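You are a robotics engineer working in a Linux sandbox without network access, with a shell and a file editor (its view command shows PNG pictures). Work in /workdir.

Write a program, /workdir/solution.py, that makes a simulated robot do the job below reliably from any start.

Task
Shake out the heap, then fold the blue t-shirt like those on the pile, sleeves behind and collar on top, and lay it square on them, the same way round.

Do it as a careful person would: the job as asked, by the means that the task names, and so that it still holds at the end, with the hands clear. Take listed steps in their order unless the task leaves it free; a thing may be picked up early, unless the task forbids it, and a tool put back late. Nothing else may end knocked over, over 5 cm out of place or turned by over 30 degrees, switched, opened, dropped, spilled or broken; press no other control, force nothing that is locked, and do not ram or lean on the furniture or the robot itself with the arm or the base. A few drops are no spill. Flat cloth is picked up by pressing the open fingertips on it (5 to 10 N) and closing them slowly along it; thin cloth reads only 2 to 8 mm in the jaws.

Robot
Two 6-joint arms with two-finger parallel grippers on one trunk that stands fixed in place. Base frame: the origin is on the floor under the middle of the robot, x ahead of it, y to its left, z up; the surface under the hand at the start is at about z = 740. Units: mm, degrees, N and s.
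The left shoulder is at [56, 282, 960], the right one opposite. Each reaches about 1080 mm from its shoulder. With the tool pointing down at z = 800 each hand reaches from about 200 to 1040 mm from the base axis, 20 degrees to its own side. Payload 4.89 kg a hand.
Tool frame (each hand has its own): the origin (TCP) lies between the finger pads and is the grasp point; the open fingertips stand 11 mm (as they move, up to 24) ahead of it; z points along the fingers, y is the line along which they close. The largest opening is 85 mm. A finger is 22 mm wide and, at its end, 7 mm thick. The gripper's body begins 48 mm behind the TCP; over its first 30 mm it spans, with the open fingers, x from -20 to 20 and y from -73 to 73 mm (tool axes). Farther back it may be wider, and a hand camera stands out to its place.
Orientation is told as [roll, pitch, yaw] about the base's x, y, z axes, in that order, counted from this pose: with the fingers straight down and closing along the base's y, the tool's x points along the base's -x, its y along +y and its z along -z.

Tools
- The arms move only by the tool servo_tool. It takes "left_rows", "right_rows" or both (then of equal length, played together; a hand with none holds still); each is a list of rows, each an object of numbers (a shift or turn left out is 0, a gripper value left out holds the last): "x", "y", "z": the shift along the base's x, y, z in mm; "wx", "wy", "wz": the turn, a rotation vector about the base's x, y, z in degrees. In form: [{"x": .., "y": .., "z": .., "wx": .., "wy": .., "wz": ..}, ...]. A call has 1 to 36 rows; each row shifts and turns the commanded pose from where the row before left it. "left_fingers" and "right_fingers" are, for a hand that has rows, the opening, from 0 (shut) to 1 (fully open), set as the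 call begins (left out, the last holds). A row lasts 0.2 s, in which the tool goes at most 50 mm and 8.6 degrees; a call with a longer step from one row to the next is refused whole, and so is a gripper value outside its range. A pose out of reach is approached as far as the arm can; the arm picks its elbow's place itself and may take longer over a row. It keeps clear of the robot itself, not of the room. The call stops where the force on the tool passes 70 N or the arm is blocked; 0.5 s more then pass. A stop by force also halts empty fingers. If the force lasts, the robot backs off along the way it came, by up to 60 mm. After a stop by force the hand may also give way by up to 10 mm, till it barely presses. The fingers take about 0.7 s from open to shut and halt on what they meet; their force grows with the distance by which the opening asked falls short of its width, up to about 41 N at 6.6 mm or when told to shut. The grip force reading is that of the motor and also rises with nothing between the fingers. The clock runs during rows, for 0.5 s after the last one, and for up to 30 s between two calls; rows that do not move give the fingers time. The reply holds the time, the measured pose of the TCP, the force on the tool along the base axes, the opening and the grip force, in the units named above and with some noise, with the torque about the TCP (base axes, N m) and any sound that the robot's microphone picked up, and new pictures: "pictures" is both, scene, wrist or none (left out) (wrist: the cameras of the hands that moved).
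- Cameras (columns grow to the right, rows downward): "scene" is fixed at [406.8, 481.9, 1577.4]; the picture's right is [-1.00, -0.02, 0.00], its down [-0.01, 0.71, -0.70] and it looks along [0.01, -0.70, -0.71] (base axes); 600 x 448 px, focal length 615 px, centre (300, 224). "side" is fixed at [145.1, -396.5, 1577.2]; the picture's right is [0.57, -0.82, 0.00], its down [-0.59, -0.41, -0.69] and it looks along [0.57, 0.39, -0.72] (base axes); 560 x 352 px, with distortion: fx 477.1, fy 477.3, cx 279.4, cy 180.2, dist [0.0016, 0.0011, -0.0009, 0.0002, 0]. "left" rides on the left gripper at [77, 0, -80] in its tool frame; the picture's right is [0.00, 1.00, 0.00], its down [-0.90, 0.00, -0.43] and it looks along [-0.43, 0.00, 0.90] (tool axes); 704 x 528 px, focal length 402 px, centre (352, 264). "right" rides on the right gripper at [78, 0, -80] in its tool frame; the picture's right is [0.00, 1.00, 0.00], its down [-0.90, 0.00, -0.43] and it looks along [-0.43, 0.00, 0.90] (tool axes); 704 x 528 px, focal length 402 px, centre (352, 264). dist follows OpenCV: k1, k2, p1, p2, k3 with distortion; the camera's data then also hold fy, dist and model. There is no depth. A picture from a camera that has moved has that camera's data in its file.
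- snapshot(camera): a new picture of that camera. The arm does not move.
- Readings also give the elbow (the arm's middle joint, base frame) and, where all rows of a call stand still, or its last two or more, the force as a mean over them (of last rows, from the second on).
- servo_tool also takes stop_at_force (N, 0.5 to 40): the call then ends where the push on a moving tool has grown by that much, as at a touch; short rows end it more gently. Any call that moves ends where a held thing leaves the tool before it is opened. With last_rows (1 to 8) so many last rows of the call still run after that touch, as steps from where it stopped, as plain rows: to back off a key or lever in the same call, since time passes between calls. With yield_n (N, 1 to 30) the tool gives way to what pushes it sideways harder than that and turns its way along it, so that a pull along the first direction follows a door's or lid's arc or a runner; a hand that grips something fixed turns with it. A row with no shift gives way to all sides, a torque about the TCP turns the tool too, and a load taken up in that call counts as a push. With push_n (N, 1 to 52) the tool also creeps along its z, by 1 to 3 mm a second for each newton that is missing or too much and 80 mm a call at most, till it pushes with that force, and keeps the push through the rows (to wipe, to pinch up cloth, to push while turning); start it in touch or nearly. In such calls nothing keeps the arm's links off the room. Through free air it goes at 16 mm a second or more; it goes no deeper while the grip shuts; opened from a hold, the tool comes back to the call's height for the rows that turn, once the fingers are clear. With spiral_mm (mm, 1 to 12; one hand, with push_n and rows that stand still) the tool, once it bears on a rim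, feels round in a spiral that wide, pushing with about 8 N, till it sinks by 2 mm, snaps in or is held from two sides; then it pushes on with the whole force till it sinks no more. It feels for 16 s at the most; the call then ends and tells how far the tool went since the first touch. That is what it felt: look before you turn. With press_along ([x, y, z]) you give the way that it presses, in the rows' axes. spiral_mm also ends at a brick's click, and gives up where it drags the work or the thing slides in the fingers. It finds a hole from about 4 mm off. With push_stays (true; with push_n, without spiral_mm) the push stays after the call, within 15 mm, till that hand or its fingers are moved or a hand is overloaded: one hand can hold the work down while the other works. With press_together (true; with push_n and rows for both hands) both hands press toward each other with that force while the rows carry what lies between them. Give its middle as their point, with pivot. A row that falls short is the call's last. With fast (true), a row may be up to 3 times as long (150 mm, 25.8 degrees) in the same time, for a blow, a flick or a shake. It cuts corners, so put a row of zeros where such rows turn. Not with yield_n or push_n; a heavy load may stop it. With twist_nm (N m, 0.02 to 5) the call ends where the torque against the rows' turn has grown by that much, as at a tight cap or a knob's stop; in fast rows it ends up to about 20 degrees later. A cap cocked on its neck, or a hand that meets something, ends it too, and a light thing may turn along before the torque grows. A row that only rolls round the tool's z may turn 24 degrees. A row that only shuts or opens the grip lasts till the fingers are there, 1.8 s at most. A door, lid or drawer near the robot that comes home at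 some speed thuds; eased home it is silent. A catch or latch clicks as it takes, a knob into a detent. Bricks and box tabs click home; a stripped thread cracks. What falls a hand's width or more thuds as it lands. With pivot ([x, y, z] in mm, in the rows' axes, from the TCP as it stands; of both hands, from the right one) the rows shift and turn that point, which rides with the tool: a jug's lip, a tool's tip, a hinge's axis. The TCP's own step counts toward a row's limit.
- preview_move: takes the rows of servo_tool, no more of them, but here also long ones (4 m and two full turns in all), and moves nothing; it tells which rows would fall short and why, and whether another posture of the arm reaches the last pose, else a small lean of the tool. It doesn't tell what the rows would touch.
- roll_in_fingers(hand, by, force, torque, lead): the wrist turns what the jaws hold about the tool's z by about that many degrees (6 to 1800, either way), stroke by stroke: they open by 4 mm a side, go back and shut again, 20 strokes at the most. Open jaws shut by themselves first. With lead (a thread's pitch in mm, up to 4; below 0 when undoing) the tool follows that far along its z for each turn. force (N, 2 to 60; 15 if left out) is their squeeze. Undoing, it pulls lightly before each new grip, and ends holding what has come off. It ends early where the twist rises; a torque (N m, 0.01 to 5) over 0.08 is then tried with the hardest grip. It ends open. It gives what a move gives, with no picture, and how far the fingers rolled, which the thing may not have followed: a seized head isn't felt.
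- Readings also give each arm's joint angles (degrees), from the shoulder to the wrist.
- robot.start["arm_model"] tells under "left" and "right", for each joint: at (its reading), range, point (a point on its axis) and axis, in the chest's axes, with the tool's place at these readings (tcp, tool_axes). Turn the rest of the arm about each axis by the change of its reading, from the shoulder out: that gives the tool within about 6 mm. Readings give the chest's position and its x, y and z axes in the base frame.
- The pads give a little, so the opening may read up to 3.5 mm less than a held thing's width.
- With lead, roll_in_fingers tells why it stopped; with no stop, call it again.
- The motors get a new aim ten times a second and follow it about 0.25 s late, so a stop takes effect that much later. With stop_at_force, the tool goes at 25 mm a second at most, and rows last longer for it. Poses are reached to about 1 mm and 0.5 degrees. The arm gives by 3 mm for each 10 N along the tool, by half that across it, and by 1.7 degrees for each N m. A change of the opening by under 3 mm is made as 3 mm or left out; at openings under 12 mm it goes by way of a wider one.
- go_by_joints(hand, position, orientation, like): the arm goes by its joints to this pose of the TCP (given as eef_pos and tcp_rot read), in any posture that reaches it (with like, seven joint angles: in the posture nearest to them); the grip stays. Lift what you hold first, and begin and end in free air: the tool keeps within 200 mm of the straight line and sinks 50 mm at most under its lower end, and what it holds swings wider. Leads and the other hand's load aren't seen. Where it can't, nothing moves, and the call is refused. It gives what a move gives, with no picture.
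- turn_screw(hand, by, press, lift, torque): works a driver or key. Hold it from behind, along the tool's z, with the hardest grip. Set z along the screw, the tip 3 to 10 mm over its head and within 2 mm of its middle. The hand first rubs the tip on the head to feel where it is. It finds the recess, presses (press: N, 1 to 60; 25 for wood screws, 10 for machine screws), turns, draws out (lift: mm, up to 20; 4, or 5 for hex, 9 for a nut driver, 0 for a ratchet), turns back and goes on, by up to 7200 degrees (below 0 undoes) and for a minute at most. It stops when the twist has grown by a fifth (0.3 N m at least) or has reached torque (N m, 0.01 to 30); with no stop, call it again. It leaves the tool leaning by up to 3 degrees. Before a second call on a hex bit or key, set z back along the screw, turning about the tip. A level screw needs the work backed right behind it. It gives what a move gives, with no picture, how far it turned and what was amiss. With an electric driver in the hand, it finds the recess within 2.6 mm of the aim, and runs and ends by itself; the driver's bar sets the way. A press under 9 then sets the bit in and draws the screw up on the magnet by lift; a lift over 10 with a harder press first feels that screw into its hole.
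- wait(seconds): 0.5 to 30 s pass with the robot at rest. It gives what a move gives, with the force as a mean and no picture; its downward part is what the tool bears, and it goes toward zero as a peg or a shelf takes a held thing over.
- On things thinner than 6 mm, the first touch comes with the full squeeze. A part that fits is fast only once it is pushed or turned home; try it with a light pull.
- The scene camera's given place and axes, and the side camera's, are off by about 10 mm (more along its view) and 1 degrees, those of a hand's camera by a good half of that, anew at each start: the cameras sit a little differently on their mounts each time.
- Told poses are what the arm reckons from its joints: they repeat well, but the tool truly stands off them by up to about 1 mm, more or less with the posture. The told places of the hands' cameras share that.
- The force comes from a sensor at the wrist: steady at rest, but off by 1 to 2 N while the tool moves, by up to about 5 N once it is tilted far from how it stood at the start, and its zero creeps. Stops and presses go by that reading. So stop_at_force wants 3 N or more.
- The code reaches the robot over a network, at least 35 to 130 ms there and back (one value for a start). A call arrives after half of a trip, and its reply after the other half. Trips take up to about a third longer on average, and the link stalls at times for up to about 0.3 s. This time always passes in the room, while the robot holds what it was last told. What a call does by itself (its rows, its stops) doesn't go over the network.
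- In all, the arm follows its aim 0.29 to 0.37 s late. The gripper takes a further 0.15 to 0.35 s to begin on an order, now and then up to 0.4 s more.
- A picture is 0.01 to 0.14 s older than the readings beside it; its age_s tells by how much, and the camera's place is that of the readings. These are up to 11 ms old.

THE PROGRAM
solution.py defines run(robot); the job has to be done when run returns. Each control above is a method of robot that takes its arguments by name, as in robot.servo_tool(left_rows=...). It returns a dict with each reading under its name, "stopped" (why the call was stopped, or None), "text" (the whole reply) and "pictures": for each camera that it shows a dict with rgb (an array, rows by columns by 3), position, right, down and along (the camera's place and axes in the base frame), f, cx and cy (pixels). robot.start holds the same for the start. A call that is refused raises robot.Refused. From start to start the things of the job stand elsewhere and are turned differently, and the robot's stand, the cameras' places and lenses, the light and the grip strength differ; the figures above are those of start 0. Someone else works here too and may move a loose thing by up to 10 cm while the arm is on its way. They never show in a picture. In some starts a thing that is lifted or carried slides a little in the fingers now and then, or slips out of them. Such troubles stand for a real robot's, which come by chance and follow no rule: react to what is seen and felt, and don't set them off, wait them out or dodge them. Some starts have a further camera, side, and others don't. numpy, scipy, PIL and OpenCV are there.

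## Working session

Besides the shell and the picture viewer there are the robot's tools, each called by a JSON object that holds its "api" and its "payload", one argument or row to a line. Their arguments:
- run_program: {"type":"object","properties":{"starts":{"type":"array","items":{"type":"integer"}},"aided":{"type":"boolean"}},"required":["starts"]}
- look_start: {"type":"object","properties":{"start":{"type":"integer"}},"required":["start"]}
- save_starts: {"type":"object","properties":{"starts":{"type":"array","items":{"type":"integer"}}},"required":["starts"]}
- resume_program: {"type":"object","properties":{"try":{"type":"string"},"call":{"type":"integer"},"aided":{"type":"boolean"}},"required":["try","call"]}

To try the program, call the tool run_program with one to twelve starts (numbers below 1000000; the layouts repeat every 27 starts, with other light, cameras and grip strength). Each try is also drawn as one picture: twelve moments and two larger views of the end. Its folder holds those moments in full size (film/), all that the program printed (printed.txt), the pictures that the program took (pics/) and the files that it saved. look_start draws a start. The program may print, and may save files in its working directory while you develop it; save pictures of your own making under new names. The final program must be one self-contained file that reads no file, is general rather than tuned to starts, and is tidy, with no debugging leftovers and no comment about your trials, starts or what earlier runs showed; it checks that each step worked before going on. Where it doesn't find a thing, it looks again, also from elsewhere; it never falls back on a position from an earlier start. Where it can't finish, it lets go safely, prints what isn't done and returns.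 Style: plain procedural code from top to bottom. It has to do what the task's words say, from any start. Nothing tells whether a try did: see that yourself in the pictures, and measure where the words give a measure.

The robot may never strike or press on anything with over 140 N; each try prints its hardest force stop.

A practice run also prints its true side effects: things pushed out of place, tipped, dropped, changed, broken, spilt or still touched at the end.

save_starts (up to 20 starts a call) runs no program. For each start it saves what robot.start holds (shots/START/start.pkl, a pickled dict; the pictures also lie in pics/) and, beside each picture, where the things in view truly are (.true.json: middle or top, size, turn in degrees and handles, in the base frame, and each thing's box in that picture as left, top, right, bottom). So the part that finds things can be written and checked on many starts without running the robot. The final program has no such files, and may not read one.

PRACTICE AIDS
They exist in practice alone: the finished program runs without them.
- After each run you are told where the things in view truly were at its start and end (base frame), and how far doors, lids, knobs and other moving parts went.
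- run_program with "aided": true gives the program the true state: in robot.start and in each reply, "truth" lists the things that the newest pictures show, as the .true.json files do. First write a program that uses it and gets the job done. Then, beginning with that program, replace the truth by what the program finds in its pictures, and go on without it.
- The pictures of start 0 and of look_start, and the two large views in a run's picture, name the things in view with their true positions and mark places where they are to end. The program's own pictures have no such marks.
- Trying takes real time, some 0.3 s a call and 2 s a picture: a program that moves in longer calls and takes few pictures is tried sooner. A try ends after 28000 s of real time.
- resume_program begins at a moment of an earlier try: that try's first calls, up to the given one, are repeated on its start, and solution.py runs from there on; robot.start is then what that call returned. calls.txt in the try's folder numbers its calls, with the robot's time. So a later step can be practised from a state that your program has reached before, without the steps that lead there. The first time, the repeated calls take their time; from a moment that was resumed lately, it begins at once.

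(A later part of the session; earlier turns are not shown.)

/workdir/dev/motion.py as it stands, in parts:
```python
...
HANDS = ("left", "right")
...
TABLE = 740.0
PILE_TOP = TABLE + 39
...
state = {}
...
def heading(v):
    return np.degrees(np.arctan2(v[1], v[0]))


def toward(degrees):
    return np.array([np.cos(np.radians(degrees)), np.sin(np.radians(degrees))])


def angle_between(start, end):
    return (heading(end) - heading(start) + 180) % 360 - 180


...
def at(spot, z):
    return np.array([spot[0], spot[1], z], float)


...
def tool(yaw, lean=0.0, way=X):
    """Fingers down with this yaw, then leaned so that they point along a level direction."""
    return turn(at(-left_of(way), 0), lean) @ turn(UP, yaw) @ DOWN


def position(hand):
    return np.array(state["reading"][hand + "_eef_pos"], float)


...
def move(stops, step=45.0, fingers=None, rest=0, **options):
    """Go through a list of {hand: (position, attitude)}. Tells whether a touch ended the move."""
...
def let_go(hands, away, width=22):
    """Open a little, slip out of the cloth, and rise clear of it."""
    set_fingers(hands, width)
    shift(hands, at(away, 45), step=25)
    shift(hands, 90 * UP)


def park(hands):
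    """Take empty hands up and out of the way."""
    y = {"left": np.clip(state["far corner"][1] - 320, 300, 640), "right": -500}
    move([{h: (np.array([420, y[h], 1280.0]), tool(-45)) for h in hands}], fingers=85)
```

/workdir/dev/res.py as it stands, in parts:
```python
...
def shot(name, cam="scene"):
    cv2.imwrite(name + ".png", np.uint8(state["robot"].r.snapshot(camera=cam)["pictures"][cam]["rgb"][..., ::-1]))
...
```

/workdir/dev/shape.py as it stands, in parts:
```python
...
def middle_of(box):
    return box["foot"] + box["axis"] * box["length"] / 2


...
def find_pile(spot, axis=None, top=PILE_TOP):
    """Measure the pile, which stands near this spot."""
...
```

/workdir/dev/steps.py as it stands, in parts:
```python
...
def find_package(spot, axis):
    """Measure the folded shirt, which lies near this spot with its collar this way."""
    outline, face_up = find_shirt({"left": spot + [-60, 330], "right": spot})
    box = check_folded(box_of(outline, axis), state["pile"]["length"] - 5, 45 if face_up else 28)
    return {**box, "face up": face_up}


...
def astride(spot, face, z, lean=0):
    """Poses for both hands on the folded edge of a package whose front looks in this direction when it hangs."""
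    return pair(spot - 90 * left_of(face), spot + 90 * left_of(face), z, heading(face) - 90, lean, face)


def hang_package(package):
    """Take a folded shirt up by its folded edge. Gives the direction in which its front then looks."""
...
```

```bash
cd /workdir; sed -n 760,1080p solution.py
```

```text
        if corner is not None and corner[2] < 1050:
            break
        if position("right")[2] < 1420 or "right" not in holding():
            raise Trouble("the shirt does not hang from the hand")
        shift(["right"], -100 * UP)
    other_eye, other = sight_lowest_corner(corner + 22 * UP, azimuth, 190)
    if other is None:
        raise Missed("the lowest corner went out of sight")
    shares = np.linalg.lstsq(np.stack([corner - eye, other_eye - other], 1), other_eye - eye, rcond=None)[0]
    sighted, corner = eye + shares[0] * (corner - eye), other_eye + shares[1] * (other - other_eye)
    if length(corner - sighted) > 20:
        raise Missed("the two views disagree about the lowest corner")
    R = attitude("left")
    move([{"left": (corner + at(ahead * toward(azimuth), up), R)} for ahead, up in ((-130, 35), (9, 19))], step=35)
    set_fingers(["left"], 0)
    if opening("left") < 1:
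        set_fingers(["left"], 85)
        shift(["left"], -200 * R[:, 2])
        raise Missed("the lowest corner was not caught")


def lay_diagonally():
    """Stretch the shirt between its two corners and draw it out on the table; the right hand lets go."""
    span = length(position("left") - position("right")) + 15
    front, y = state["near corner"] + [50, 40]
    right = np.array([max(front, x_at("right", y, 315)), y])
    way = unit(np.array([max(1.2 * (y + 230), 0, x_at("left", y + span, 315) - right[0]), span]))
    line = raise_and_stretch(right + 240 * X, way, span, 1330)
    stops = ((330, 1300), (330, 1200), (0, 870), (0, 830))
    move([pair(right - x * left_of(way), right - x * left_of(way) + line, z) for x, z in stops])
    let_go(["right"], [0, 0], 50)
    return right + 200 * way - 240 * left_of(way), way


# ---------------------------------------------------------------- folding

def check_folded(box, proper_length, leeway=25):
    """Make sure that a folded shirt is about as wide as the pile, about this long, and without loose ends."""
    if max(abs(box["width"] - state["pile"]["width"] + 5), abs(box["length"] - proper_length)) > leeway:
        raise Trouble(f"a fold came out {box['width']:.0f} by {box['length']:.0f} mm")
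    if overhang(box["outline"], box) > leeway - 5:
        raise Trouble("cloth sticks out of a fold")
    return box


def lay_face_up(spot, way):
    """The left hand holds a hem corner. Add the shoulder of that side, and spread the shirt toward the robot."""
    outline, _ = find_shirt({"right": spot}, again=0)
    collar = collar_of(outline, turn(UP, -125)[:2, :2] @ way)
    if collar is None:
        raise Trouble("the shirt has not fallen open")
    middle, out = collar
    shoulder = nearest(outline, middle + (state["pile"]["width"] / 2 - 5) * left_of(out) - 32 * out)
    pinch({"right": grip("right", shoulder - 20 * out, left_of(out), -45)})
    front, y = state["near corner"] + [0, 85]
    end = min(np.clip(760, front + 400, front + 500), x_at("left", y + 580, 895) - 65)
    start = max(end - 440, 320)
    line = raise_and_stretch(np.array([start + 60, y]), toward(80), 610, 1310)
    shake(HANDS, 60, 2)
    stops = ((start, 1280), (start + 40, 1190), (end - 20, 790), (end, 772))
    move([pair(np.array([x, y]), [x, y] + line, z, -85) for x, z in stops], step=35)
    let_go(["left"], [0, 0], 50)


def lay_face_down():
    """The right hand holds a shoulder. Add the hem below it, and lay the shirt over with that side folded in."""
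    shoulder = position("right")[:2]
    outline, face_up = find_shirt({"left": shoulder + [-150, 480]}, again=0)
    if not face_up:
        raise Trouble("the shirt does not lie face up")
    near, far = outline[(outline @ [-1, 1.2]).argmax()], outline[(outline @ [1, 1.2]).argmax()]
    if not 250 < length(far - near) < 520:
        raise Trouble("the hem does not lie open")
    way = unit(far - near)
    hem = nearest(outline, far - (208 - state["pile"]["width"] / 2) * way)
    pinch({"left": grip("left", hem - 24 * left_of(way), way, -90)}, width=54, push=10, least=2.8)
    span = length(position("left") - position("right"))
    front, side = state["near corner"]
    y = np.clip(-330, side + 15, side + 90)
    end = np.clip(max(x_at("right", y, 410), x_at("left", y + span, 410)), front + 25, front + 130)
    start = min(end + 535, x_at("right", y, 1015), x_at("left", y + span, 1015))
    line = raise_and_stretch(np.array([min(shoulder[0], 760), y]), Y, span, 1330)
    shake(HANDS, 60, 2)
    stops = ((start, 1290, 55), (start, 1235, 55), (end + 55, 800, 40), (end, 770, 40))
    move([pair(np.array([x, y]), [x, y] + line, z, lean=lean) for x, z, lean in stops], step=35)
    let_go(HANDS, [-45, 0])
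    return np.array([end - 10, y - 55])


def fold_far_side(corner):
    """Fold the far sleeve and the far side in, so that the collar ends in the middle."""
    outline, _ = find_shirt({"left": corner + [190, 560], "right": corner + [230, 160]})
    point, axis, miss = line_through(edge_facing(outline, -X))
    axis *= -np.sign(axis[1])
    collar = collar_of(outline, axis)
    if collar is None or miss > 10:
        raise Trouble("the first fold does not lie straight")
    away = left_of(axis)
    below, beside = (collar[0] - outline) @ axis, (outline - point) @ away
    sleeve, hem = outline[beside.argmax()], outline[(beside + below).argmax()]
    if (hem - point) @ away > 425:
        raise Trouble("the hem gapes, as only one of its layers was caught")
    neck, width = point + axis * ((collar[0] - point) @ axis), state["pile"]["width"]
    top = neck + (14 + np.clip(2 * (collar[0] - neck) @ away + 8, width - 17, width - 6)) * away
    bottom = neck + (14 + width - 4) * away - below.max() * axis
    grips = {"left": grip("left", hem + 20 * (axis - away), away, -90),
             "right": grip("right", sleeve - 17 * away, away, -30)}
    pinch(grips)
    fold_over(grips, top, left_of(unit(bottom - top)))
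    return collar[0], axis


def fold_hem(collar, axis):
    """Fold the hem up to the collar: by both sides, as near the hem as the right hand reaches, else by its middle."""
    outline, _ = find_shirt({"left": collar - 540 * axis, "right": collar - 140 * axis})
    strip = check_folded(box_of(outline, axis), 2 * state["pile"]["length"] - 20, 32)
    axis, foot = strip["axis"], strip["foot"]
    collar, beside = collar_of(outline, axis), 100 * left_of(axis)
    if collar and abs((collar[0] - foot) @ left_of(axis)) > 22:
        raise Trouble("the collar is not in the middle")
    if radius("right", foot + beside) < max(radius("left", foot + beside + 600 * axis) - 10, 920):
        beside = -beside
    depth = next((d for d in range(14, 115, 5) if radius("right", foot - beside + d * axis) < 1002), None)
    if depth:
        spots, slack, rise = {"left": foot + beside, "right": foot - beside}, 11 + depth / 10, 0.35
    else:
        spots, slack, rise, depth = {"left": foot}, 5, 0.22, 14
        park(["right"])
    grips = {h: grip(h, nearest(outline, spot) + depth * axis, axis, 0) for h, spot in spots.items()}
    pinch(grips, width=56, push=12, top=TABLE + 14, least=2.6)
    fold = foot + (strip["length"] - state["pile"]["length"] - slack) * axis
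    level = {h: (spot + (depth + 0.06 * (foot - spot)[0]) * axis, grips[h][1]) for h, spot in spots.items()}
    fold_over(level, fold, axis, rise, 15)
    return fold + 200 * axis, axis


# ---------------------------------------------------------------- stacking

def find_package(spot, axis):
    """Measure the folded shirt, which lies near this spot with its collar this way."""
    outline, face_up = find_shirt({"left": spot + [-60, 330], "right": spot})
    box = check_folded(box_of(outline, axis), state["pile"]["length"] - 5, 45 if face_up else 28)
    return {**box, "face up": face_up}


def place_for_pile(package):
    """Where the pile's foot has to be, beside the folded shirt, for both hands to work over it."""
    pile = state["pile"]
    spread = pile["outline"] - pile["foot"]
    y = min(max(package["outline"][:, 1].max() + 35 - spread[:, 1].min(), 60), pile["foot"][1])
    least, most = x_at("left", y + 90, 460), x_at("right", y - 90 + 327 * pile["axis"][1], 930) - 327
    x = np.clip(pile["foot"][0], least, most) if least < most else (least + most) / 2
    return np.array([max(x, state["near corner"][0] + 10 - spread[:, 0].min()), y])


def draw_pile(offset):
    """Press on the middle of the bare pile and draw it over the table."""
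    if length(offset) < 15:
        return
    pile = state["pile"]
    spot, R = grip("left", middle_of(pile), pile["axis"], -90)
    move([{"left": (at(spot, PILE_TOP + z), R)} for z in (160, 40)], fingers=43)
    touch_down("left")
    set_fingers(["left"], 43, push_n=25)
    shift(["left"], at(offset, 0), step=14, push_n=25)
    shift(["left"], 130 * UP, fingers=52)
    state["pile"] = find_pile(middle_of(pile) + offset, pile["axis"])


def astride(spot, face, z, lean=0):
    """Poses for both hands on the folded edge of a package whose front looks in this direction when it hangs."""
    return pair(spot - 90 * left_of(face), spot + 90 * left_of(face), z, heading(face) - 90, lean, face)


def hang_package(package):
    """Take a folded shirt up by its folded edge. Gives the direction in which its front then looks."""
    axis, foot = package["axis"], package["foot"]
    face = axis if package["face up"] else -axis
    grips = {h: grip(h, p[:2] + 16 * axis, axis, heading(face) - 90) for h, (p, _) in astride(foot, face, 0).items()}
    outer_finger_down = turn(at(left_of(axis), 0), -6)
    grips = {h: (spot, outer_finger_down @ R) for h, (spot, R) in grips.items()}
    pinch(grips, width=56, push=12, top=TABLE + 20, least=4)
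    stops = ((19, 75), (114, 245), (224, 430))
    move([astride(foot + ahead * axis, face, TABLE + z) for ahead, z in stops], step=35, rest=4)
    return face


def lay_package(spot, old_axis, foot, axis, top):
    """Hang the folded shirt from its folded edge, turn it, and lay it face up on a surface of this height."""
    face = hang_package(find_package(spot, old_axis))
    start = (position("left") + position("right"))[:2] / 2
    way, swing = foot + 250 * axis - start, angle_between(face, axis)
    carry = [astride(start + share * way, toward(heading(face) + share * swing), PILE_TOP + 400, 30 * share)
             for share in (1 / 3, 2 / 3, 1)]
    move(carry + [astride(foot + 327 * axis, axis, top + 390, 45)], step=35, rest=5)
    stops = ((329, 338, 45), (74, 78, 40), (14, 36, 40))
    move([astride(foot + ahead * axis, axis, top + z, lean) for ahead, z, lean in stops], step=30)
    if len(holding()) < 2:
        raise Trouble("the folded shirt has slipped out of a hand")
    let_go(HANDS, -50 * axis)
    park(HANDS)


def stack(spot, axis):
    """Bring the pile within reach and lay the folded shirt on it, allowing for its creep when the pile is pushed back.

    A shirt that lies in the pile's way is moved first.
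    """
    package = find_package(spot, axis)
    state["pile"] = find_pile(middle_of(state["pile"]), state["pile"]["axis"])
    state.setdefault("home", state["pile"])
    if place_for_pile(package)[1] > 470:
        foot = np.array([max(state["near corner"][0] + 60, 470), state["near corner"][1] + 80])
        retried(lay_package, spot, axis, foot, X, TABLE)
        spot, axis = foot + 175 * X, X
        package = find_package(spot, axis)
    state["stacking"] = True
    draw_pile(place_for_pile(package) - state["pile"]["foot"])
    pile = state["pile"]
    creep = 0.01 * (state["home"]["foot"] - pile["foot"])
    retried(lay_package, spot, axis, pile["foot"] - creep, pile["axis"], PILE_TOP)
    if overhang(find_pile(middle_of(pile), pile["axis"], PILE_TOP + 12)["outline"], pile) > 25:
        raise Trouble("the shirt does not lie square on the pile")


def take_off_pile():
    """Pick the shirt up from on or beside the pile."""
    pile = state["pile"]
    state["views"] = look({"left": middle_of(pile), "right": middle_of(pile) - 400 * Y})
    depths = ndimage.distance_transform_edt(cloth_in(state["views"], [TABLE + 20])[0] & ~filled(pile["outline"]))
    spot = spots_of(np.unravel_index(depths.argmax(), depths.shape))
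    if depths.max() * CELL < 45:
        spot = pile["foot"] + 290 * pile["axis"] - 90 * left_of(pile["axis"])
    park(["right"])
    pinch({"left": grip("left", spot, pile["axis"], -45)}, top=PILE_TOP + 45)


def push_pile(middle, normal, depth, way, twist):
    """Push the pile by this way, low down on the side that lies this deep behind its middle along this normal."""
    lever, twisting = -depth * way / (way @ normal) - 11 * normal, turn(UP, twist)
    spot, goal = middle + lever, middle + way + twisting[:2, :2] @ lever
    R = tool((heading(normal) + 135) % 180 - 135, 12, normal)
    move([{"left": (at(spot - 55 * normal, TABLE + z), R)} for z in (190, 110)], fingers=85)
    if not shift(["left"], (PUSH_HEIGHT - position("left")[2]) * UP, stop_at_force=8):
        move([{"left": (at(spot + 6 * normal, PUSH_HEIGHT), R)}], step=12)
        move([{"left": (at(goal, PUSH_HEIGHT), twisting @ R)}], step=40)
    move([{"left": (position("left") + at(-25 * normal, up), attitude("left"))} for up in (0, 130)])


def push_pile_home():
    """Push the pile back to its place and check it. A slant is overdone, as the fingers slide along the cloth."""
    home = state["home"]
    half_length, half_width = home["length"] / 2, home["width"] / 2
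    for pushes_left in range(4, -1, -1):
        pile = state["pile"]
        axis, twist = pile["axis"], angle_between(pile["axis"], home["axis"])
        middle = pile["foot"] + axis * half_length
        offset, sheared = middle_of(home) - middle, pile["width"] > home["width"] + 35
        sides = ((axis, half_length, 0, 13), (-axis, half_length + 18, 0, 13),
                 (left_of(axis), half_width + 7, 0.45, 15), (-left_of(axis), half_width + 7, 0.45, 28))
        normal, depth, most, leeway = max(sides, key=lambda side: side[0] @ offset - side[3])
        if (offset @ normal < leeway and not sheared) or not pushes_left:
            break
        slant = np.clip(1.25 * (offset @ left_of(normal)) / (offset @ normal), -most, most)
        push_pile(middle, normal, depth, (offset @ normal) * (normal + slant * left_of(normal)), twist)
        state["pile"] = find_pile(middle_of(home), home["axis"], PILE_TOP + 12)
    if length(offset) > 40 or abs(twist) > 20 or sheared:
        raise Trouble("the pile does not stand square in its place")


# ---------------------------------------------------------------- the job

def start_over():
    """Put the shirt down on the free part of the table and the pile in its place. Gives where to look for the shirt."""
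    if state["stacking"] and not holding():
        retried(take_off_pile)
    put_down()
    if state["stacking"]:
        draw_pile(middle_of(state["home"]) - middle_of(state["pile"]))
        state["stacking"] = False
    return {"left": state["near corner"] + [280, 680], "right": state["near corner"] + [280, 220]}


def fold_and_stack():
    """Take the shirt from its heap to the top of the pile, beginning anew where a step fails."""
    heap = find_things()
    for attempt in range(ATTEMPTS):
        try:
            retried(lift_by_tip, start_over() if attempt else {"right": heap})
            retried(catch_lowest_corner)
            retried(lay_face_up, *lay_diagonally())
            corner = retried(lay_face_down)
            collar, axis = retried(fold_far_side, corner)
            spot, axis = retried(fold_hem, collar, axis)
            return stack(spot, axis)
        except Trouble as trouble:
            print("An attempt failed:", trouble)
    raise Trouble("the shirt does not lie folded and square on the pile")


def tidy_up():
    """Leave the hands empty and the pile in its place."""
    put_down()
    if "home" in state:
        push_pile_home()


def run(robot):
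    state.clear()
    state.update(robot=robot, reading=robot.start, stacking=False)
    for step in (fold_and_stack, tidy_up, put_down):
        try:
            step()
        except Exception as trouble:
            print("Not done:", trouble)
```

```bash
cd /workdir/dev; cat fm.py; python3 fm.py '049*'; cat res.py; cat p1.py; cat mk.sh; cat dbg.py
```

```text
"""fm.py RUNS: measure the end of tries of the final build from their pictures"""
from off import *
g=load('motion','see','shape'); st=g['state']; from types import SimpleNamespace as N; G=N(**g)
def pic(f):
    p=json.load(open(f[:-4]+'.json')); p['rgb']=cv2.imread(f)[...,::-1]
    st.update(robot=Replay(p),reading={'left_gripper_width':85}); return G.take('left',arms=())
ims=[]
for r in sys.argv[1:]:
  for r in sorted(glob.glob('/workdir/runs/'+r)):
    s=int(r.split('start')[-1]); c=np.array(LAY[s%27],float); st['near corner'],st['far corner']=c,c+[700,1220]
    F=sorted(glob.glob(r+'/pics/*_left.png'),key=lambda f:int(f.split('/')[-1].split('_')[0])); F=[f for f in F if '000_' not in f]
    st['white']={'left':1.0}; st['white']={'left':G.white_of([pic(f) for f in F[:2]])}
    home=np.array(PILE[s%27][:2],float); ax=G.toward(PILE[s%27][2]+90)
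    def box(f,top,spot):
        v=pic(f); P=G.patches(G.cloth_in([v],[top-17,top-2])[0],5e4); return v,G.box_of(G.outline_of(min(P,key=lambda p:G.length(G.centre_of(p)-spot))),ax)
    v0,b0=box(F[7],779,home); v1,b1=box(F[-1],797,home)
    def over(o,b):
        al,be=(o-b['foot'])@b['axis'],(o-b['foot'])@G.left_of(b['axis']); return be.max()-b['width']/2,-be.min()-b['width']/2,-al.min(),al.max()-b['length']
    col=G.collar_of(b1['outline'],ax); d=(b1['foot']-b0['foot'])
    print(s,'lay %2d'%(s%27),'pile %.0fx%.0f end %.0fx%.0f'%(b0['width'],b0['length'],b1['width'],b1['length']),'| foot off %3.0f %3.0f turn %4.1f'%(d@ax,d@G.left_of(ax),G.angle_between(b0['axis'],b1['axis'])),'| beyond first pile L%3.0f R%3.0f N%3.0f F%3.0f'%over(b1['outline'],b0),'| sticks out %2.0f'%G.overhang(b1['outline'],b1),'| collar',('%3.0f'%((col[0]-b1['foot'])@G.left_of(b1['axis'])) if col else '?'))
    a,b=np.meshgrid(np.arange(400,-50,-1.0),np.arange(195,-195,-1.0),indexing='ij')
    P=b0['foot']+a[...,None]*b0['axis']+b[...,None]*G.left_of(b0['axis']); im=G.sample(v1,np.dstack([P,np.full(a.shape,795.0)]))[0][...,::-1]
    im=np.ascontiguousarray(np.uint8(np.clip(im*140/np.median(im[150:300,120:270,0]),0,255))); w,l=b0['width']/2,b0['length']
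    cv2.rectangle(im,(int(195-w),int(400-l)),(int(195+w),400),(0,255,0),1); cv2.rectangle(im,(int(170-w),int(375-l)),(int(220+w),425),(0,0,255),1)
    cv2.putText(im,str(s),(4,16),0,0.55,(0,0,255),2); ims.append(im)
while len(ims)%4: ims.append(ims[0]*0)
cv2.imwrite('/workdir/dev/m.png',np.vstack([np.hstack(ims[i:i+4]) for i in range(0,len(ims),4)]))
1001 lay  2 pile 267x345 end 268x346 | foot off   5  -4 turn  1.9 | beyond first pile L 19 R  5 N -1 F  9 | sticks out 13 | collar   4
1003 lay  4 pile 271x350 end 265x354 | foot off  -2   2 turn  0.2 | beyond first pile L  4 R  2 N  4 F  2 | sticks out  7 | collar  -4
1005 lay  6 pile 269x347 end 265x354 | foot off   4  -0 turn -0.8 | beyond first pile L -0 R  6 N -3 F 11 | sticks out  6 | collar   2
1006 lay  7 pile 269x349 end 288x347 | foot off  11  -3 turn  1.7 | beyond first pile L 20 R 15 N -7 F 11 | sticks out 12 | collar   4
1007 lay  8 pile 270x351 end 266x346 | foot off  -1  -1 turn  1.0 | beyond first pile L 16 R  4 N  4 F -5 | sticks out 14 | collar   1
1011 lay 12 pile 270x352 end 282x361 | foot off   3   1 turn -0.7 | beyond first pile L 12 R 12 N -2 F 13 | sticks out  8 | collar ?
1014 lay 15 pile 270x349 end 269x345 | foot off   2  -4 turn  3.1 | beyond first pile L 16 R -0 N  0 F  3 | sticks out  9 | collar -12
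1015 lay 16 pile 268x346 end 264x348 | foot off   7  -3 turn  2.0 | beyond first pile L 12 R  1 N -5 F 11 | sticks out 10 | collar   3
1017 lay 18 pile 271x351 end 269x353 | foot off   3  -7 turn  3.6 | beyond first pile L 19 R -1 N -1 F  9 | sticks out  9 | collar -13
1018 lay 19 pile 277x357 end 277x360 | foot off  -1  -1 turn  0.6 | beyond first pile L  6 R  2 N  3 F  3 | sticks out  5 | collar  -1
1020 lay 21 pile 264x343 end 267x341 | foot off   7  -6 turn  3.4 | beyond first pile L 19 R  0 N -6 F  8 | sticks out  8 | collar   1
1021 lay 22 pile 269x349 end 264x355 | foot off  -6 -15 turn  2.6 | beyond first pile L  4 R 10 N  6 F -4 | sticks out 10 | collar -10
"""res.py RUNDIR CALL body.py: build a solution.py that restores the program's state as of that call and runs body()"""
import sys,re,pickle,base64,subprocess
run,call,body=sys.argv[1],int(sys.argv[2]),sys.argv[3]
name=None
for l in open('/workdir/runs/%s/log.txt'%run):
    m=re.match(r'#(\d+) snap (\S+)',l)
    if m:
        name=m.group(2)
        if int(m.group(1))>=call: break
st=pickle.load(open('/workdir/runs/%s/%s.pkl'%(run,name),'rb'))['state']
open('_r.py','w').write('''
import base64
def run(robot):
    state.clear(); state.update(pickle.loads(base64.b64decode(%r)))
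    state.update(robot=Logged(robot), reading=robot.start); state.setdefault("stacking", False)
    try: body()
    except Trouble as t: print("TROUBLE", t)
def shot(name, cam="scene"):
    cv2.imwrite(name + ".png", np.uint8(state["robot"].r.snapshot(camera=cam)["pictures"][cam]["rgb"][..., ::-1]))
'''%base64.b64encode(pickle.dumps(st)))
subprocess.run(['sh','mk.sh','dbg.py','_r.py',body]); print('state of',name)
LEAN, Z, STEP, SEG = 12, 14.5, 6, 1
def truth_now(tag):
    pile = find_pile(middle_of(state["pile"]), state["pile"]["axis"], PILE_TOP + 12)
    r = state["robot"].r.snapshot(camera="left")
    for t in r["truth"]:
        if "pile" in t["name"] or "shirt" in t["name"]: print(tag, {k: v for k, v in t.items() if k != "box"})
    print(tag, "size %.0f x %.0f" % (pile["width"], pile["length"]), "mid", middle_of(pile).round(), "home", middle_of(state["home"]).round())
def body():
    pile, home = state["pile"], state["home"]
    axis, twist = pile["axis"], angle_between(pile["axis"], home["axis"])
    middle = pile["foot"] + axis * home["length"] / 2
    offset = middle_of(home) - middle
    normal = max((axis, -axis, left_of(axis), -left_of(axis)), key=lambda side: side @ offset)
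    depth, slant = (home["length"] + 20, 0) if abs(normal @ axis) > 0.5 else (home["width"], 0.4)
    way = normal + np.clip(offset @ left_of(normal) / (offset @ normal), -slant, slant) * left_of(normal)
    lever, twisting = -depth / 2 * way - 17 * normal, turn(UP, twist)
    spot, goal = middle + lever, middle + (offset @ normal) * way + twisting[:2, :2] @ lever
    R = tool((heading(normal) + 135) % 180 - 135, LEAN, normal)
    move([{"left": (at(spot - 35 * normal, TABLE + z), R)} for z in (190, 110)], fingers=85)
    print("touch", shift(["left"], (Z - 110) * UP, stop_at_force=8))
    for s in np.linspace(0, 1, SEG + 1)[1:]:
        move([{"left": (at(spot + s * (goal - spot), TABLE + Z), turn(UP, twist * s) @ R)}], step=STEP)
        print(position("left").round(1), state["reading"]["left_contact_force"], opening("left"))
    shot("pushed", "scene")
    move([{"left": (position("left") + at(-25 * normal, up), attitude("left"))} for up in (0, 130)])
    state["pile"] = home
    truth_now("after")
cd /workdir/dev; cat motion.py see.py shape.py steps.py "$@" > ../solution.py; python3 -m pyflakes ../solution.py 2>/dev/null; python3 -c "import ast;ast.parse(open('/workdir/solution.py').read())"
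# ---- development only
import time, pickle, inspect
T0 = time.time(); SKIP = "run retried inspect_logged look_closely servo move take main".split()
def log(*a):
    with open("log.txt", "a") as f:
        f.write(" ".join(str(np.round(x, 1).tolist() if isinstance(x, (np.ndarray, float)) else x) for x in a) + "\n")
def where():
    return "/".join(f.function for f in inspect.stack(0)[2:12][::-1] if f.function not in SKIP and f.function[0] not in "<_")
def shirt_truth(r):
    return [(t["own_corners"], t["neck"], t["top_z"], t["corners"]) if "own_corners" in t else (t["centre"], t["yaw"]) for t in r.get("truth") or [] if "shirt" in t["name"]]
def keep():
    return {k: v for k, v in state.items() if k not in ("robot", "reading", "views")}
class Logged:
    def __init__(s, robot):
        s.r = robot; s.n = 0; s.k = 0; s.start = robot.start; s.Refused = robot.Refused
    def note(s, r, tag):
        s.n += 1
        log("#%d" % s.n, tag, "t=%.1f real=%.0f" % (r["time_s"], time.time() - T0), "STOP " + r["stopped"][:90] if r.get("stopped") else "")
        for h in HANDS:
            log("    ", h, r[h + "_eef_pos"], r[h + "_tcp_rot"], "F", r[h + "_contact_force"], "w", r[h + "_gripper_width"], r[h + "_finger_force"], r[h + "_joint angles"])
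        extra = [l for l in r.get("text", "").split("\n") if not l.startswith(("time_s", "left", "right", "chest", "stopped in row"))]
        if extra: log("     text", " | ".join(extra)[:400])
        return r
    def servo_tool(s, **a): return s.note(s.r.servo_tool(**a), where())
    def wait(s, **a): return s.note(s.r.wait(**a), where())
    def snapshot(s, camera):
        r = s.r.snapshot(camera=camera); s.n += 1; s.k += 1
        name = "v_%03d_%s" % (s.k, camera)
        pickle.dump(dict(r["pictures"][camera], truth=r.get("truth"), where=where(), state=keep(), reading={k: v for k, v in state["reading"].items() if k != "pictures"}), open(name + ".pkl", "wb"))
        log("#%d" % s.n, "snap", name, where(), shirt_truth(r))
        return r
PICS = []
def draw(marks=()):
    name, im, a = PICS[-1]
    for p, d in marks:
        q = [tuple(int(v) for v in (np.array(im.shape[1::-1]) - 1 - (cells_of(np.asarray(x)[:2]) - a)[::-1])) for x in (p - d, p + d)]
        cv2.line(im, *q, (0, 0, 255), 2)
    cv2.imwrite(name, im)
_inspect = look_closely
def inspect_logged(spots, heights, pick, again=2):
    patch, printed = _inspect(spots, heights, pick, again)
    col, seen = top_view(state["views"], heights[-1])
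    im = np.clip(col[..., ::-1] * 190, 0, 255).astype(np.uint8); im[~seen] = 90
    im[patch & ~grown(patch, -2)] = (0, 255, 0)
    a = np.maximum(cells_of(state["near corner"] - [120, 60]), 0); b = cells_of(state["far corner"])
    im = np.ascontiguousarray(im[a[0]:b[0], a[1]:b[1]][::-1, ::-1])
    w = where()
    cv2.putText(im, "%d %s" % (len(PICS), w[-60:]), (3, 14), 0, 0.45, (0, 0, 255), 1)
    PICS.append(("top_%02d.png" % len(PICS), im, a)); draw()
    log("INSPECT", len(PICS) - 1, w, "area", int(patch.sum() * 4), "print", int(printed.sum() * 4), "views", len(state["views"]))
    return patch, printed
look_closely = inspect_logged
_pinch = pinch
def pinch(grips, *a, **k):
    draw([(s, 20 * R[:2, 1]) for s, R in grips.values()])
    log("PINCH", where(), {h: (np.round(s).tolist(), round(heading(R[:, 1]) - 90), round(np.degrees(np.arccos(min(1, -R[2, 2]))))) for h, (s, R) in grips.items()})
    return _pinch(grips, *a, **k)
_box_of = box_of
def box_of(*a):
    b = _box_of(*a)
    log("BOX", where(), "foot", b["foot"], "mid", middle_of(b), "axis %.1f w %.0f l %.0f" % (heading(b["axis"]), b["width"], b["length"]))
    return b
_run = run
def run(robot):
    _run(Logged(robot))
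_overhang = overhang
def overhang(o, b):
    r = _overhang(o, b); al, be = (o - b["foot"]) @ b["axis"], (o - b["foot"]) @ left_of(b["axis"])
    log("OVERHANG", where(), r, "left %.0f right %.0f near %.0f far %.0f" % (be.max() - b["width"] / 2, -be.min() - b["width"] / 2, -al.min(), al.max() - b["length"])); return r
_print = print
def print(*a):
    log("PRINT", *a); _print("t=%.0f" % state["reading"]["time_s"], *a)
ATTEMPTS = 5
```

View /workdir/dev/m.png

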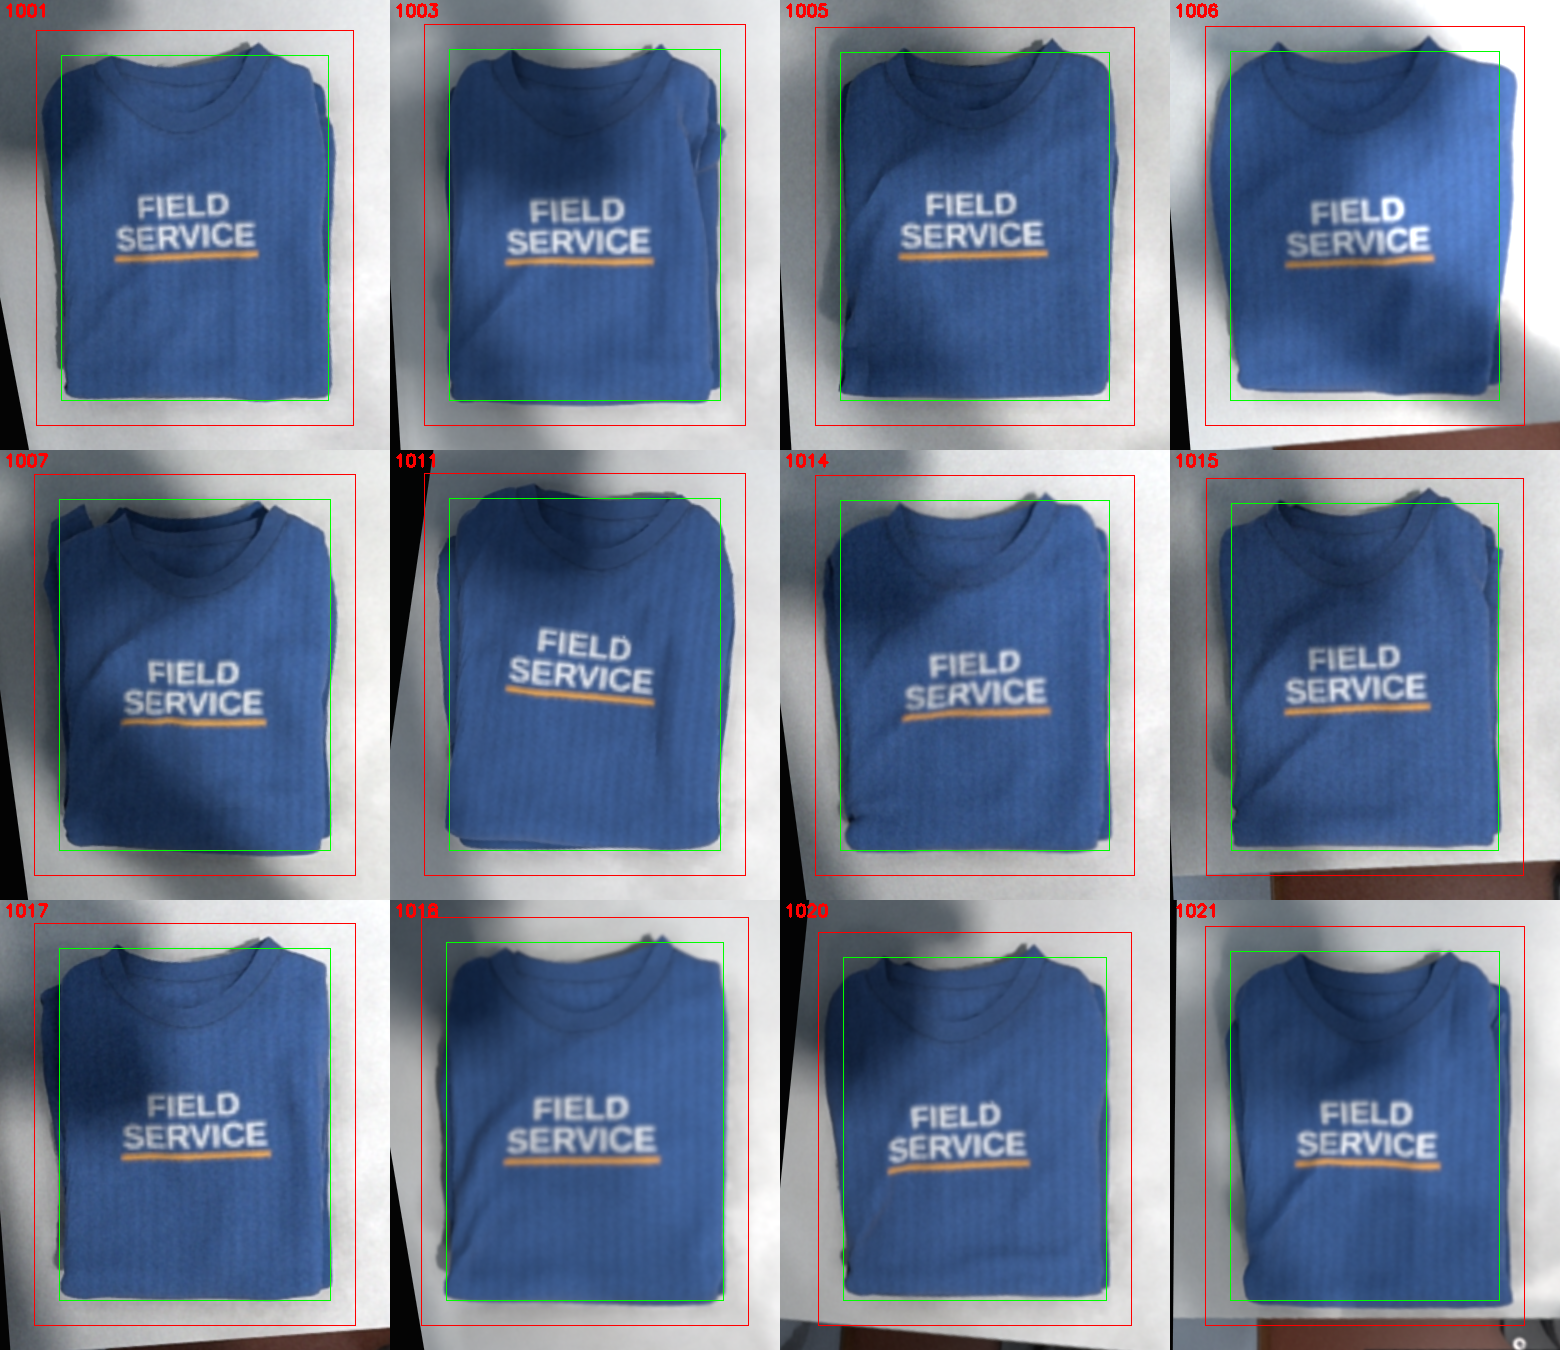

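```bash
cd /workdir/runs; grep -n "^#\|^BOX\|^PINCH\|^OVERH" 048_start117/log.txt | sed -n '95,190p' | cut -c1-210; ls 048_start117 | head -80
```

```text
224:#90 fold_and_stack/fold_far_side/pinch/pinch/shift t=189.4 real=2242 
227:#91 fold_and_stack/fold_far_side/fold_over t=193.8 real=2300 
230:#92 fold_and_stack/fold_far_side/fold_over/let_go/set_fingers t=195.5 real=2322 
233:#93 fold_and_stack/fold_far_side/fold_over/let_go/shift t=196.7 real=2337 
236:#94 fold_and_stack/fold_far_side/fold_over/let_go/shift t=197.9 real=2343 
239:#95 fold_and_stack/fold_hem/find_shirt/look t=200.6 real=2348 
242:#96 snap v_028_left fold_and_stack/fold_hem/find_shirt/look [([[529.0, 209.0, 753.0], [626.0, 174.0, 751.0], [489.0, -335.0, 770.0], [635.0, -316.0, 755.0]], [558.0, -462.0, 742.0], 771.0, [[427.0, 203.0, 7
243:#97 snap v_029_right fold_and_stack/fold_hem/find_shirt/look [([[529.0, 209.0, 753.0], [626.0, 174.0, 751.0], [489.0, -335.0, 770.0], [635.0, -316.0, 755.0]], [558.0, -462.0, 742.0], 771.0, [[427.0, 203.0, 
245:BOX fold_and_stack/fold_hem foot [561.8, 194.4] mid [559.0, -144.2] axis -90.5 w 254 l 677
246:OVERHANG fold_and_stack/fold_hem/check_folded 13.2 left 3 right 7 near 13 far 0
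247:PINCH fold_and_stack/fold_hem {'left': ([462.0, 190.0], 0, 0), 'right': ([663.0, 178.0], 0, 0)}
248:#98 fold_and_stack/fold_hem/pinch/pinch t=206.3 real=2374 
251:#99 snap v_030_left fold_and_stack/fold_hem/pinch/pinch/check_unmoved [([[529.0, 209.0, 753.0], [626.0, 174.0, 751.0], [489.0, -335.0, 770.0], [635.0, -316.0, 755.0]], [558.0, -462.0, 742.0], 771.0, [[427.0
252:#100 snap v_031_right fold_and_stack/fold_hem/pinch/pinch/check_unmoved [([[529.0, 209.0, 753.0], [626.0, 174.0, 751.0], [489.0, -335.0, 770.0], [635.0, -316.0, 755.0]], [558.0, -462.0, 742.0], 771.0, [[427
253:#101 fold_and_stack/fold_hem/pinch/pinch t=207.9 real=2383 
256:#102 fold_and_stack/fold_hem/pinch/pinch/touch_down t=210.2 real=2399 STOP stopped in row 3 (left hand): the force on the tool changed by as much as was asked; the c
259:#103 fold_and_stack/fold_hem/pinch/pinch/touch_down t=212.5 real=2430 STOP stopped in row 3 (right hand): the force on the tool changed by as much as was asked; the 
262:#104 fold_and_stack/fold_hem/pinch/pinch/set_fingers t=215.5 real=2475 
265:#105 fold_and_stack/fold_hem/pinch/pinch/shift t=217.1 real=2498 
268:#106 fold_and_stack/fold_hem/fold_over t=223.2 real=2586 
271:#107 fold_and_stack/fold_hem/fold_over/let_go/set_fingers t=224.8 real=2608 
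274:#108 fold_and_stack/fold_hem/fold_over/let_go/shift t=225.9 real=2623 
277:#109 fold_and_stack/fold_hem/fold_over/let_go/shift t=227.1 real=2637 
280:#110 fold_and_stack/stack/find_package/find_shirt/look t=230.5 real=2643 
283:#111 snap v_032_left fold_and_stack/stack/find_package/find_shirt/look [([[516.0, -458.0, 745.0], [601.0, -437.0, 745.0], [488.0, -329.0, 757.0], [641.0, -311.0, 753.0]], [563.0, -454.0, 742.0], 794.0, [[44
284:#112 snap v_033_right fold_and_stack/stack/find_package/find_shirt/look [([[516.0, -458.0, 745.0], [601.0, -437.0, 745.0], [488.0, -329.0, 757.0], [641.0, -311.0, 753.0]], [563.0, -454.0, 742.0], 794.0, [[4
286:BOX fold_and_stack/stack/find_package foot [564.6, -132.5] mid [559.9, -302.6] axis -91.6 w 261 l 340
287:OVERHANG fold_and_stack/stack/find_package/check_folded 7.9 left 6 right 3 near 8 far 0
288:#113 fold_and_stack/stack/find_pile/look t=234.8 real=2651 
291:#114 snap v_034_left fold_and_stack/stack/find_pile/look [([[516.0, -458.0, 745.0], [601.0, -437.0, 745.0], [488.0, -329.0, 757.0], [641.0, -311.0, 753.0]], [563.0, -454.0, 742.0], 794.0, [[446.0, -444.0, 7
293:BOX fold_and_stack/stack/find_pile foot [430.0, 425.9] mid [604.1, 440.3] axis 4.7 w 269 l 349
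294:#115 fold_and_stack/stack/draw_pile t=238.9 real=2657 
297:#116 fold_and_stack/stack/draw_pile/touch_down t=240.6 real=2660 STOP stopped in row 2 (left hand): the force on the tool changed by as much as was asked; the c
300:#117 fold_and_stack/stack/draw_pile/set_fingers t=241.8 real=2663 
303:#118 fold_and_stack/stack/draw_pile/shift t=247.9 real=2678 
306:#119 fold_and_stack/stack/draw_pile/shift t=249.3 real=2681 
309:#120 fold_and_stack/stack/draw_pile/find_pile/look t=252.1 real=2684 
312:#121 snap v_035_left fold_and_stack/stack/draw_pile/find_pile/look [([[516.0, -458.0, 745.0], [601.0, -437.0, 745.0], [488.0, -329.0, 757.0], [641.0, -311.0, 753.0]], [563.0, -454.0, 742.0], 794.0, [[446.0,
314:BOX fold_and_stack/stack/draw_pile/find_pile foot [435.0, 62.2] mid [609.5, 76.8] axis 4.8 w 269 l 350
315:#122 stack/lay_package/find_package/find_shirt/look t=254.4 real=2688 
318:#123 snap v_036_left fold_and_stack/stack/lay_package/find_package/find_shirt/look [([[516.0, -458.0, 745.0], [601.0, -437.0, 745.0], [488.0, -329.0, 757.0], [641.0, -311.0, 753.0]], [563.0, -454.0, 742.0],
319:#124 snap v_037_right fold_and_stack/stack/lay_package/find_package/find_shirt/look [([[516.0, -458.0, 745.0], [601.0, -437.0, 745.0], [488.0, -329.0, 757.0], [641.0, -311.0, 753.0]], [563.0, -454.0, 742.0]
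321:BOX fold_and_stack/stack/lay_package/find_package foot [564.6, -132.7] mid [560.0, -302.7] axis -91.5 w 262 l 340
322:OVERHANG fold_and_stack/stack/lay_package/find_package/check_folded 7.9 left 5 right 3 near 8 far 0
323:PINCH fold_and_stack/stack/lay_package/hang_package {'left': ([474.0, -146.0], -2, 6), 'right': ([654.0, -151.0], -2, 6)}
324:#125 fold_and_stack/stack/lay_package/hang_package/pinch/pinch t=258.8 real=2695 
327:#126 snap v_038_left fold_and_stack/stack/lay_package/hang_package/pinch/pinch/check_unmoved [([[516.0, -458.0, 745.0], [601.0, -437.0, 745.0], [488.0, -329.0, 757.0], [641.0, -311.0, 753.0]], [563.0, -454.
328:#127 snap v_039_right fold_and_stack/stack/lay_package/hang_package/pinch/pinch/check_unmoved [([[516.0, -458.0, 745.0], [601.0, -437.0, 745.0], [488.0, -329.0, 757.0], [641.0, -311.0, 753.0]], [563.0, -454
329:#128 fold_and_stack/stack/lay_package/hang_package/pinch/pinch t=260.4 real=2701 
332:#129 fold_and_stack/stack/lay_package/hang_package/pinch/pinch/touch_down t=262.8 real=2729 STOP stopped in row 3 (left hand): the force on the tool changed by as much as was asked; the c
335:#130 fold_and_stack/stack/lay_package/hang_package/pinch/pinch/touch_down t=265.1 real=2772 STOP stopped in row 3 (right hand): the force on the tool changed by as much as was asked; the 
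338:#131 fold_and_stack/stack/lay_package/hang_package/pinch/pinch/set_fingers t=268.6 real=2858 
341:#132 fold_and_stack/stack/lay_package/hang_package/pinch/pinch/shift t=270.2 real=2891 
344:#133 fold_and_stack/stack/lay_package/hang_package t=275.1 real=2994 
347:#134 fold_and_stack/stack/lay_package t=281.2 real=3104 
350:#135 fold_and_stack/stack/lay_package t=286.1 real=3195 
353:#136 fold_and_stack/stack/lay_package/let_go/set_fingers t=287.6 real=3216 
356:#137 fold_and_stack/stack/lay_package/let_go/shift t=290.0 real=3234 
359:#138 fold_and_stack/stack/lay_package/let_go/shift t=291.1 real=3235 
362:#139 fold_and_stack/stack/lay_package/park t=294.9 real=3239 
365:#140 fold_and_stack/stack/find_pile/look t=299.2 real=3242 
368:#141 snap v_040_left fold_and_stack/stack/find_pile/look [([[752.0, 145.0, 783.0], [729.0, 12.0, 789.0], [680.0, 81.0, 801.0], [678.0, 40.0, 816.0]], [773.0, 92.0, 781.0], 824.0, [[430.0, 191.0, 805.0], [45
370:BOX fold_and_stack/stack/find_pile foot [431.0, 61.0] mid [610.6, 78.5] axis 5.6 w 266 l 361
371:OVERHANG fold_and_stack/stack 15.3 left 15 right 3 near 5 far 8
372:#142 tidy_up/put_down/set_fingers t=301.7 real=3246 
375:#143 tidy_up/put_down/shift t=302.7 real=3247 
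378:#144 tidy_up/put_down/park t=305.9 real=3252 
381:#145 tidy_up/put_down/set_fingers t=307.6 real=3253 
384:#146 tidy_up/put_down/shift t=308.6 real=3254 
387:#147 tidy_up/put_down/park t=310.3 real=3256 
390:#148 tidy_up/push_pile_home t=314.4 real=3260 
393:#149 tidy_up/push_pile_home/shift t=319.1 real=3263 
396:#150 tidy_up/push_pile_home t=320.7 real=3270 
399:#151 tidy_up/push_pile_home t=323.3 real=3303 
402:#152 tidy_up/push_pile_home t=324.8 real=3307 
405:#153 tidy_up/push_pile_home/find_pile/look t=327.6 real=3309 
408:#154 snap v_041_left tidy_up/push_pile_home/find_pile/look [([[740.0, 514.0, 781.0], [719.0, 381.0, 788.0], [669.0, 449.0, 801.0], [668.0, 409.0, 815.0]], [762.0, 462.0, 781.0], 823.0, [[418.0, 556.0, 803.0
410:BOX tidy_up/push_pile_home/find_pile foot [421.6, 419.2] mid [599.5, 443.5] axis 7.8 w 268 l 359
411:#155 put_down/set_fingers t=330.2 real=3313 
414:#156 put_down/shift t=331.1 real=3314 
417:#157 put_down/park t=333.2 real=3316 
420:#158 put_down/set_fingers t=334.8 real=3318 
423:#159 put_down/shift t=335.8 real=3319 
426:#160 put_down/park t=337.4 real=3321 
calls.txt
film
film.png
log.txt
pics
printed.txt
solution.py
top_00.png
top_01.png
top_02.png
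top_03.png
top_04.png
top_05.png
top_06.png
top_07.png
top_08.png
top_09.png
top_10.png
top_11.png
v_001_left.pkl
v_002_right.pkl
v_003_left.pkl
v_004_right.pkl
v_005_left.pkl
v_006_right.pkl
v_007_left.pkl
v_008_right.pkl
v_009_left.pkl
v_010_right.pkl
v_011_left.pkl
v_012_right.pkl
v_013_left.pkl
v_014_right.pkl
v_015_left.pkl
v_016_right.pkl
v_017_right.pkl
v_018_left.pkl
v_019_left.pkl
v_020_right.pkl
v_021_right.pkl
v_022_left.pkl
v_023_left.pkl
v_024_left.pkl
v_025_right.pkl
v_026_left.pkl
v_027_right.pkl
v_028_left.pkl
v_029_right.pkl
v_030_left.pkl
v_031_right.pkl
v_032_left.pkl
v_033_right.pkl
v_034_left.pkl
v_035_left.pkl
v_036_left.pkl
v_037_right.pkl
v_038_left.pkl
v_039_right.pkl
v_040_left.pkl
v_041_left.pkl
```

```bash
cd /workdir/dev; cat > p2.py <<'EOF'
def shots(name):
    for cam in ("scene", "side"):
        shot(name + "_" + cam, cam)
def body():
    pile = state["pile"]
    foot, axis, top = pile["foot"], pile["axis"], PILE_TOP
    face = hang_package(find_package(np.array([560., -302.]), toward(-91.5)))
    shots("s1")
    start = (position("left") + position("right"))[:2] / 2
    way, swing = foot + 250 * axis - start, angle_between(face, axis)
    carry = [astride(start + share * way, toward(heading(face) + share * swing), PILE_TOP + 400, 30 * share)
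             for share in (1 / 3, 2 / 3, 1)]
    move(carry + [astride(foot + 327 * axis, axis, top + 390, 45)], step=35, rest=5)
    shots("s2")
    stops = ((329, 338, 45), (200, 208, 42), (74, 78, 40), (14, 36, 40))
    for k, (ahead, z, lean) in enumerate(stops):
        move([astride(foot + ahead * axis, axis, top + z, lean)], step=30)
        shots("s%d" % (k + 3))
        shot("s%d_left" % (k + 3), "left")
    let_go(HANDS, -50 * axis)
    park(HANDS)
    shots("s7")
    find_pile(middle_of(pile), pile["axis"], PILE_TOP + 12)
    for k, yaw in enumerate((0, -90)):
        move([{"left": (at(middle_of(pile) - 200 * toward(yaw), TABLE + 260), tool(yaw, 55, toward(yaw)))}], rest=1)
        shot("s8_%d" % k, "left")
EOF
python3 res.py 048_start117 121 p2.py
```

```text
state of v_035_left
```

{"api": "resume_program", "payload": {
  "try": "048_start117",
  "call": 121,
  "aided": true
}}

```text
start 117: the program ran to its end; ended at 258 s after 6 calls; force stops 0; side effects: tee pile was pushed out of place; picture: runs/050_start117/film.png
truly, at the start (base frame, mm): blue t-shirt middle [552.0, -143.0, 784.0], its own corners (two of the hem, then the upper outer ends) [[459.0, -125.0, 745.0], [568.0, -127.0, 742.0], [440.0, -245.0, 752.0], [503.0, -66.0, 741.0]], the middle of its top edge [650.0, -204.0, 744.0], 12% lying open; folded blue t-shirt middle [607.0, 440.0, 769.0], turned -85.0 degrees
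truly, at the end (base frame, mm): blue t-shirt middle [565.0, -284.0, 753.0], its own corners (two of the hem, then the upper outer ends) [[516.0, -458.0, 745.0], [601.0, -437.0, 745.0], [488.0, -329.0, 757.0], [641.0, -311.0, 753.0]], the middle of its top edge [563.0, -454.0, 742.0], 25% lying open
t=258 TROUBLE a fold came out 352 by 278 mm
```

```bash
cd /workdir/dev; python3 res.py 048_start117 123 p2.py
```

```text
state of v_036_left
```

{"api": "resume_program", "payload": {
  "try": "048_start117",
  "call": 121,
  "aided": true
}}

```text
start 117: the program ran to its end; ended at 311 s after 45 calls; force stops 0; side effects: tee pile was pushed out of place; picture: runs/051_start117/film.png
truly, at the start (base frame, mm): blue t-shirt middle [552.0, -143.0, 784.0], its own corners (two of the hem, then the upper outer ends) [[459.0, -125.0, 745.0], [568.0, -127.0, 742.0], [440.0, -245.0, 752.0], [503.0, -66.0, 741.0]], the middle of its top edge [650.0, -204.0, 744.0], 12% lying open; folded blue t-shirt middle [607.0, 440.0, 769.0], turned -85.0 degrees
truly, at the end (base frame, mm): blue t-shirt middle [598.0, 74.0, 793.0], its own corners (two of the hem, then the upper outer ends) [[746.0, 164.0, 791.0], [724.0, 10.0, 792.0], [691.0, 80.0, 790.0], [682.0, 41.0, 813.0]], the middle of its top edge [776.0, 92.0, 781.0], 28% lying open; folded blue t-shirt middle [612.0, 77.0, 769.0], turned -85.0 degrees; folded blue t-shirt middle [627.0, 88.0, 749.0], turned -87.0 degrees
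```

```bash
cd /workdir/runs/051_start117; ls *.png; python3 -c "
import cv2,numpy as np
for cam in ('scene','side'):
    ims=[cv2.imread('s%d_%s.png'%(k,cam)) for k in range(1,8)]
    ims.append(ims[0]*0)
    m=np.vstack([np.hstack(ims[i:i+3] if i<6 else ims[i:]+[ims[-1]]) for i in range(0,8,3)])
    cv2.imwrite('/workdir/dev/m_%s.png'%cam,m)
ims=[cv2.imread(f) for f in ['s3_left.png','s4_left.png','s5_left.png','s6_left.png','s8_0.png','s8_1.png']]
cv2.imwrite('/workdir/dev/m2.png',np.vstack([np.hstack(ims[:3]),np.hstack(ims[3:])]))
"
```

```text
film.png
s1_scene.png
s1_side.png
s2_scene.png
s2_side.png
s3_left.png
s3_scene.png
s3_side.png
s4_left.png
s4_scene.png
s4_side.png
s5_left.png
s5_scene.png
s5_side.png
s6_left.png
s6_scene.png
s6_side.png
s7_scene.png
s7_side.png
s8_0.png
s8_1.png
top_00.png
top_01.png
```

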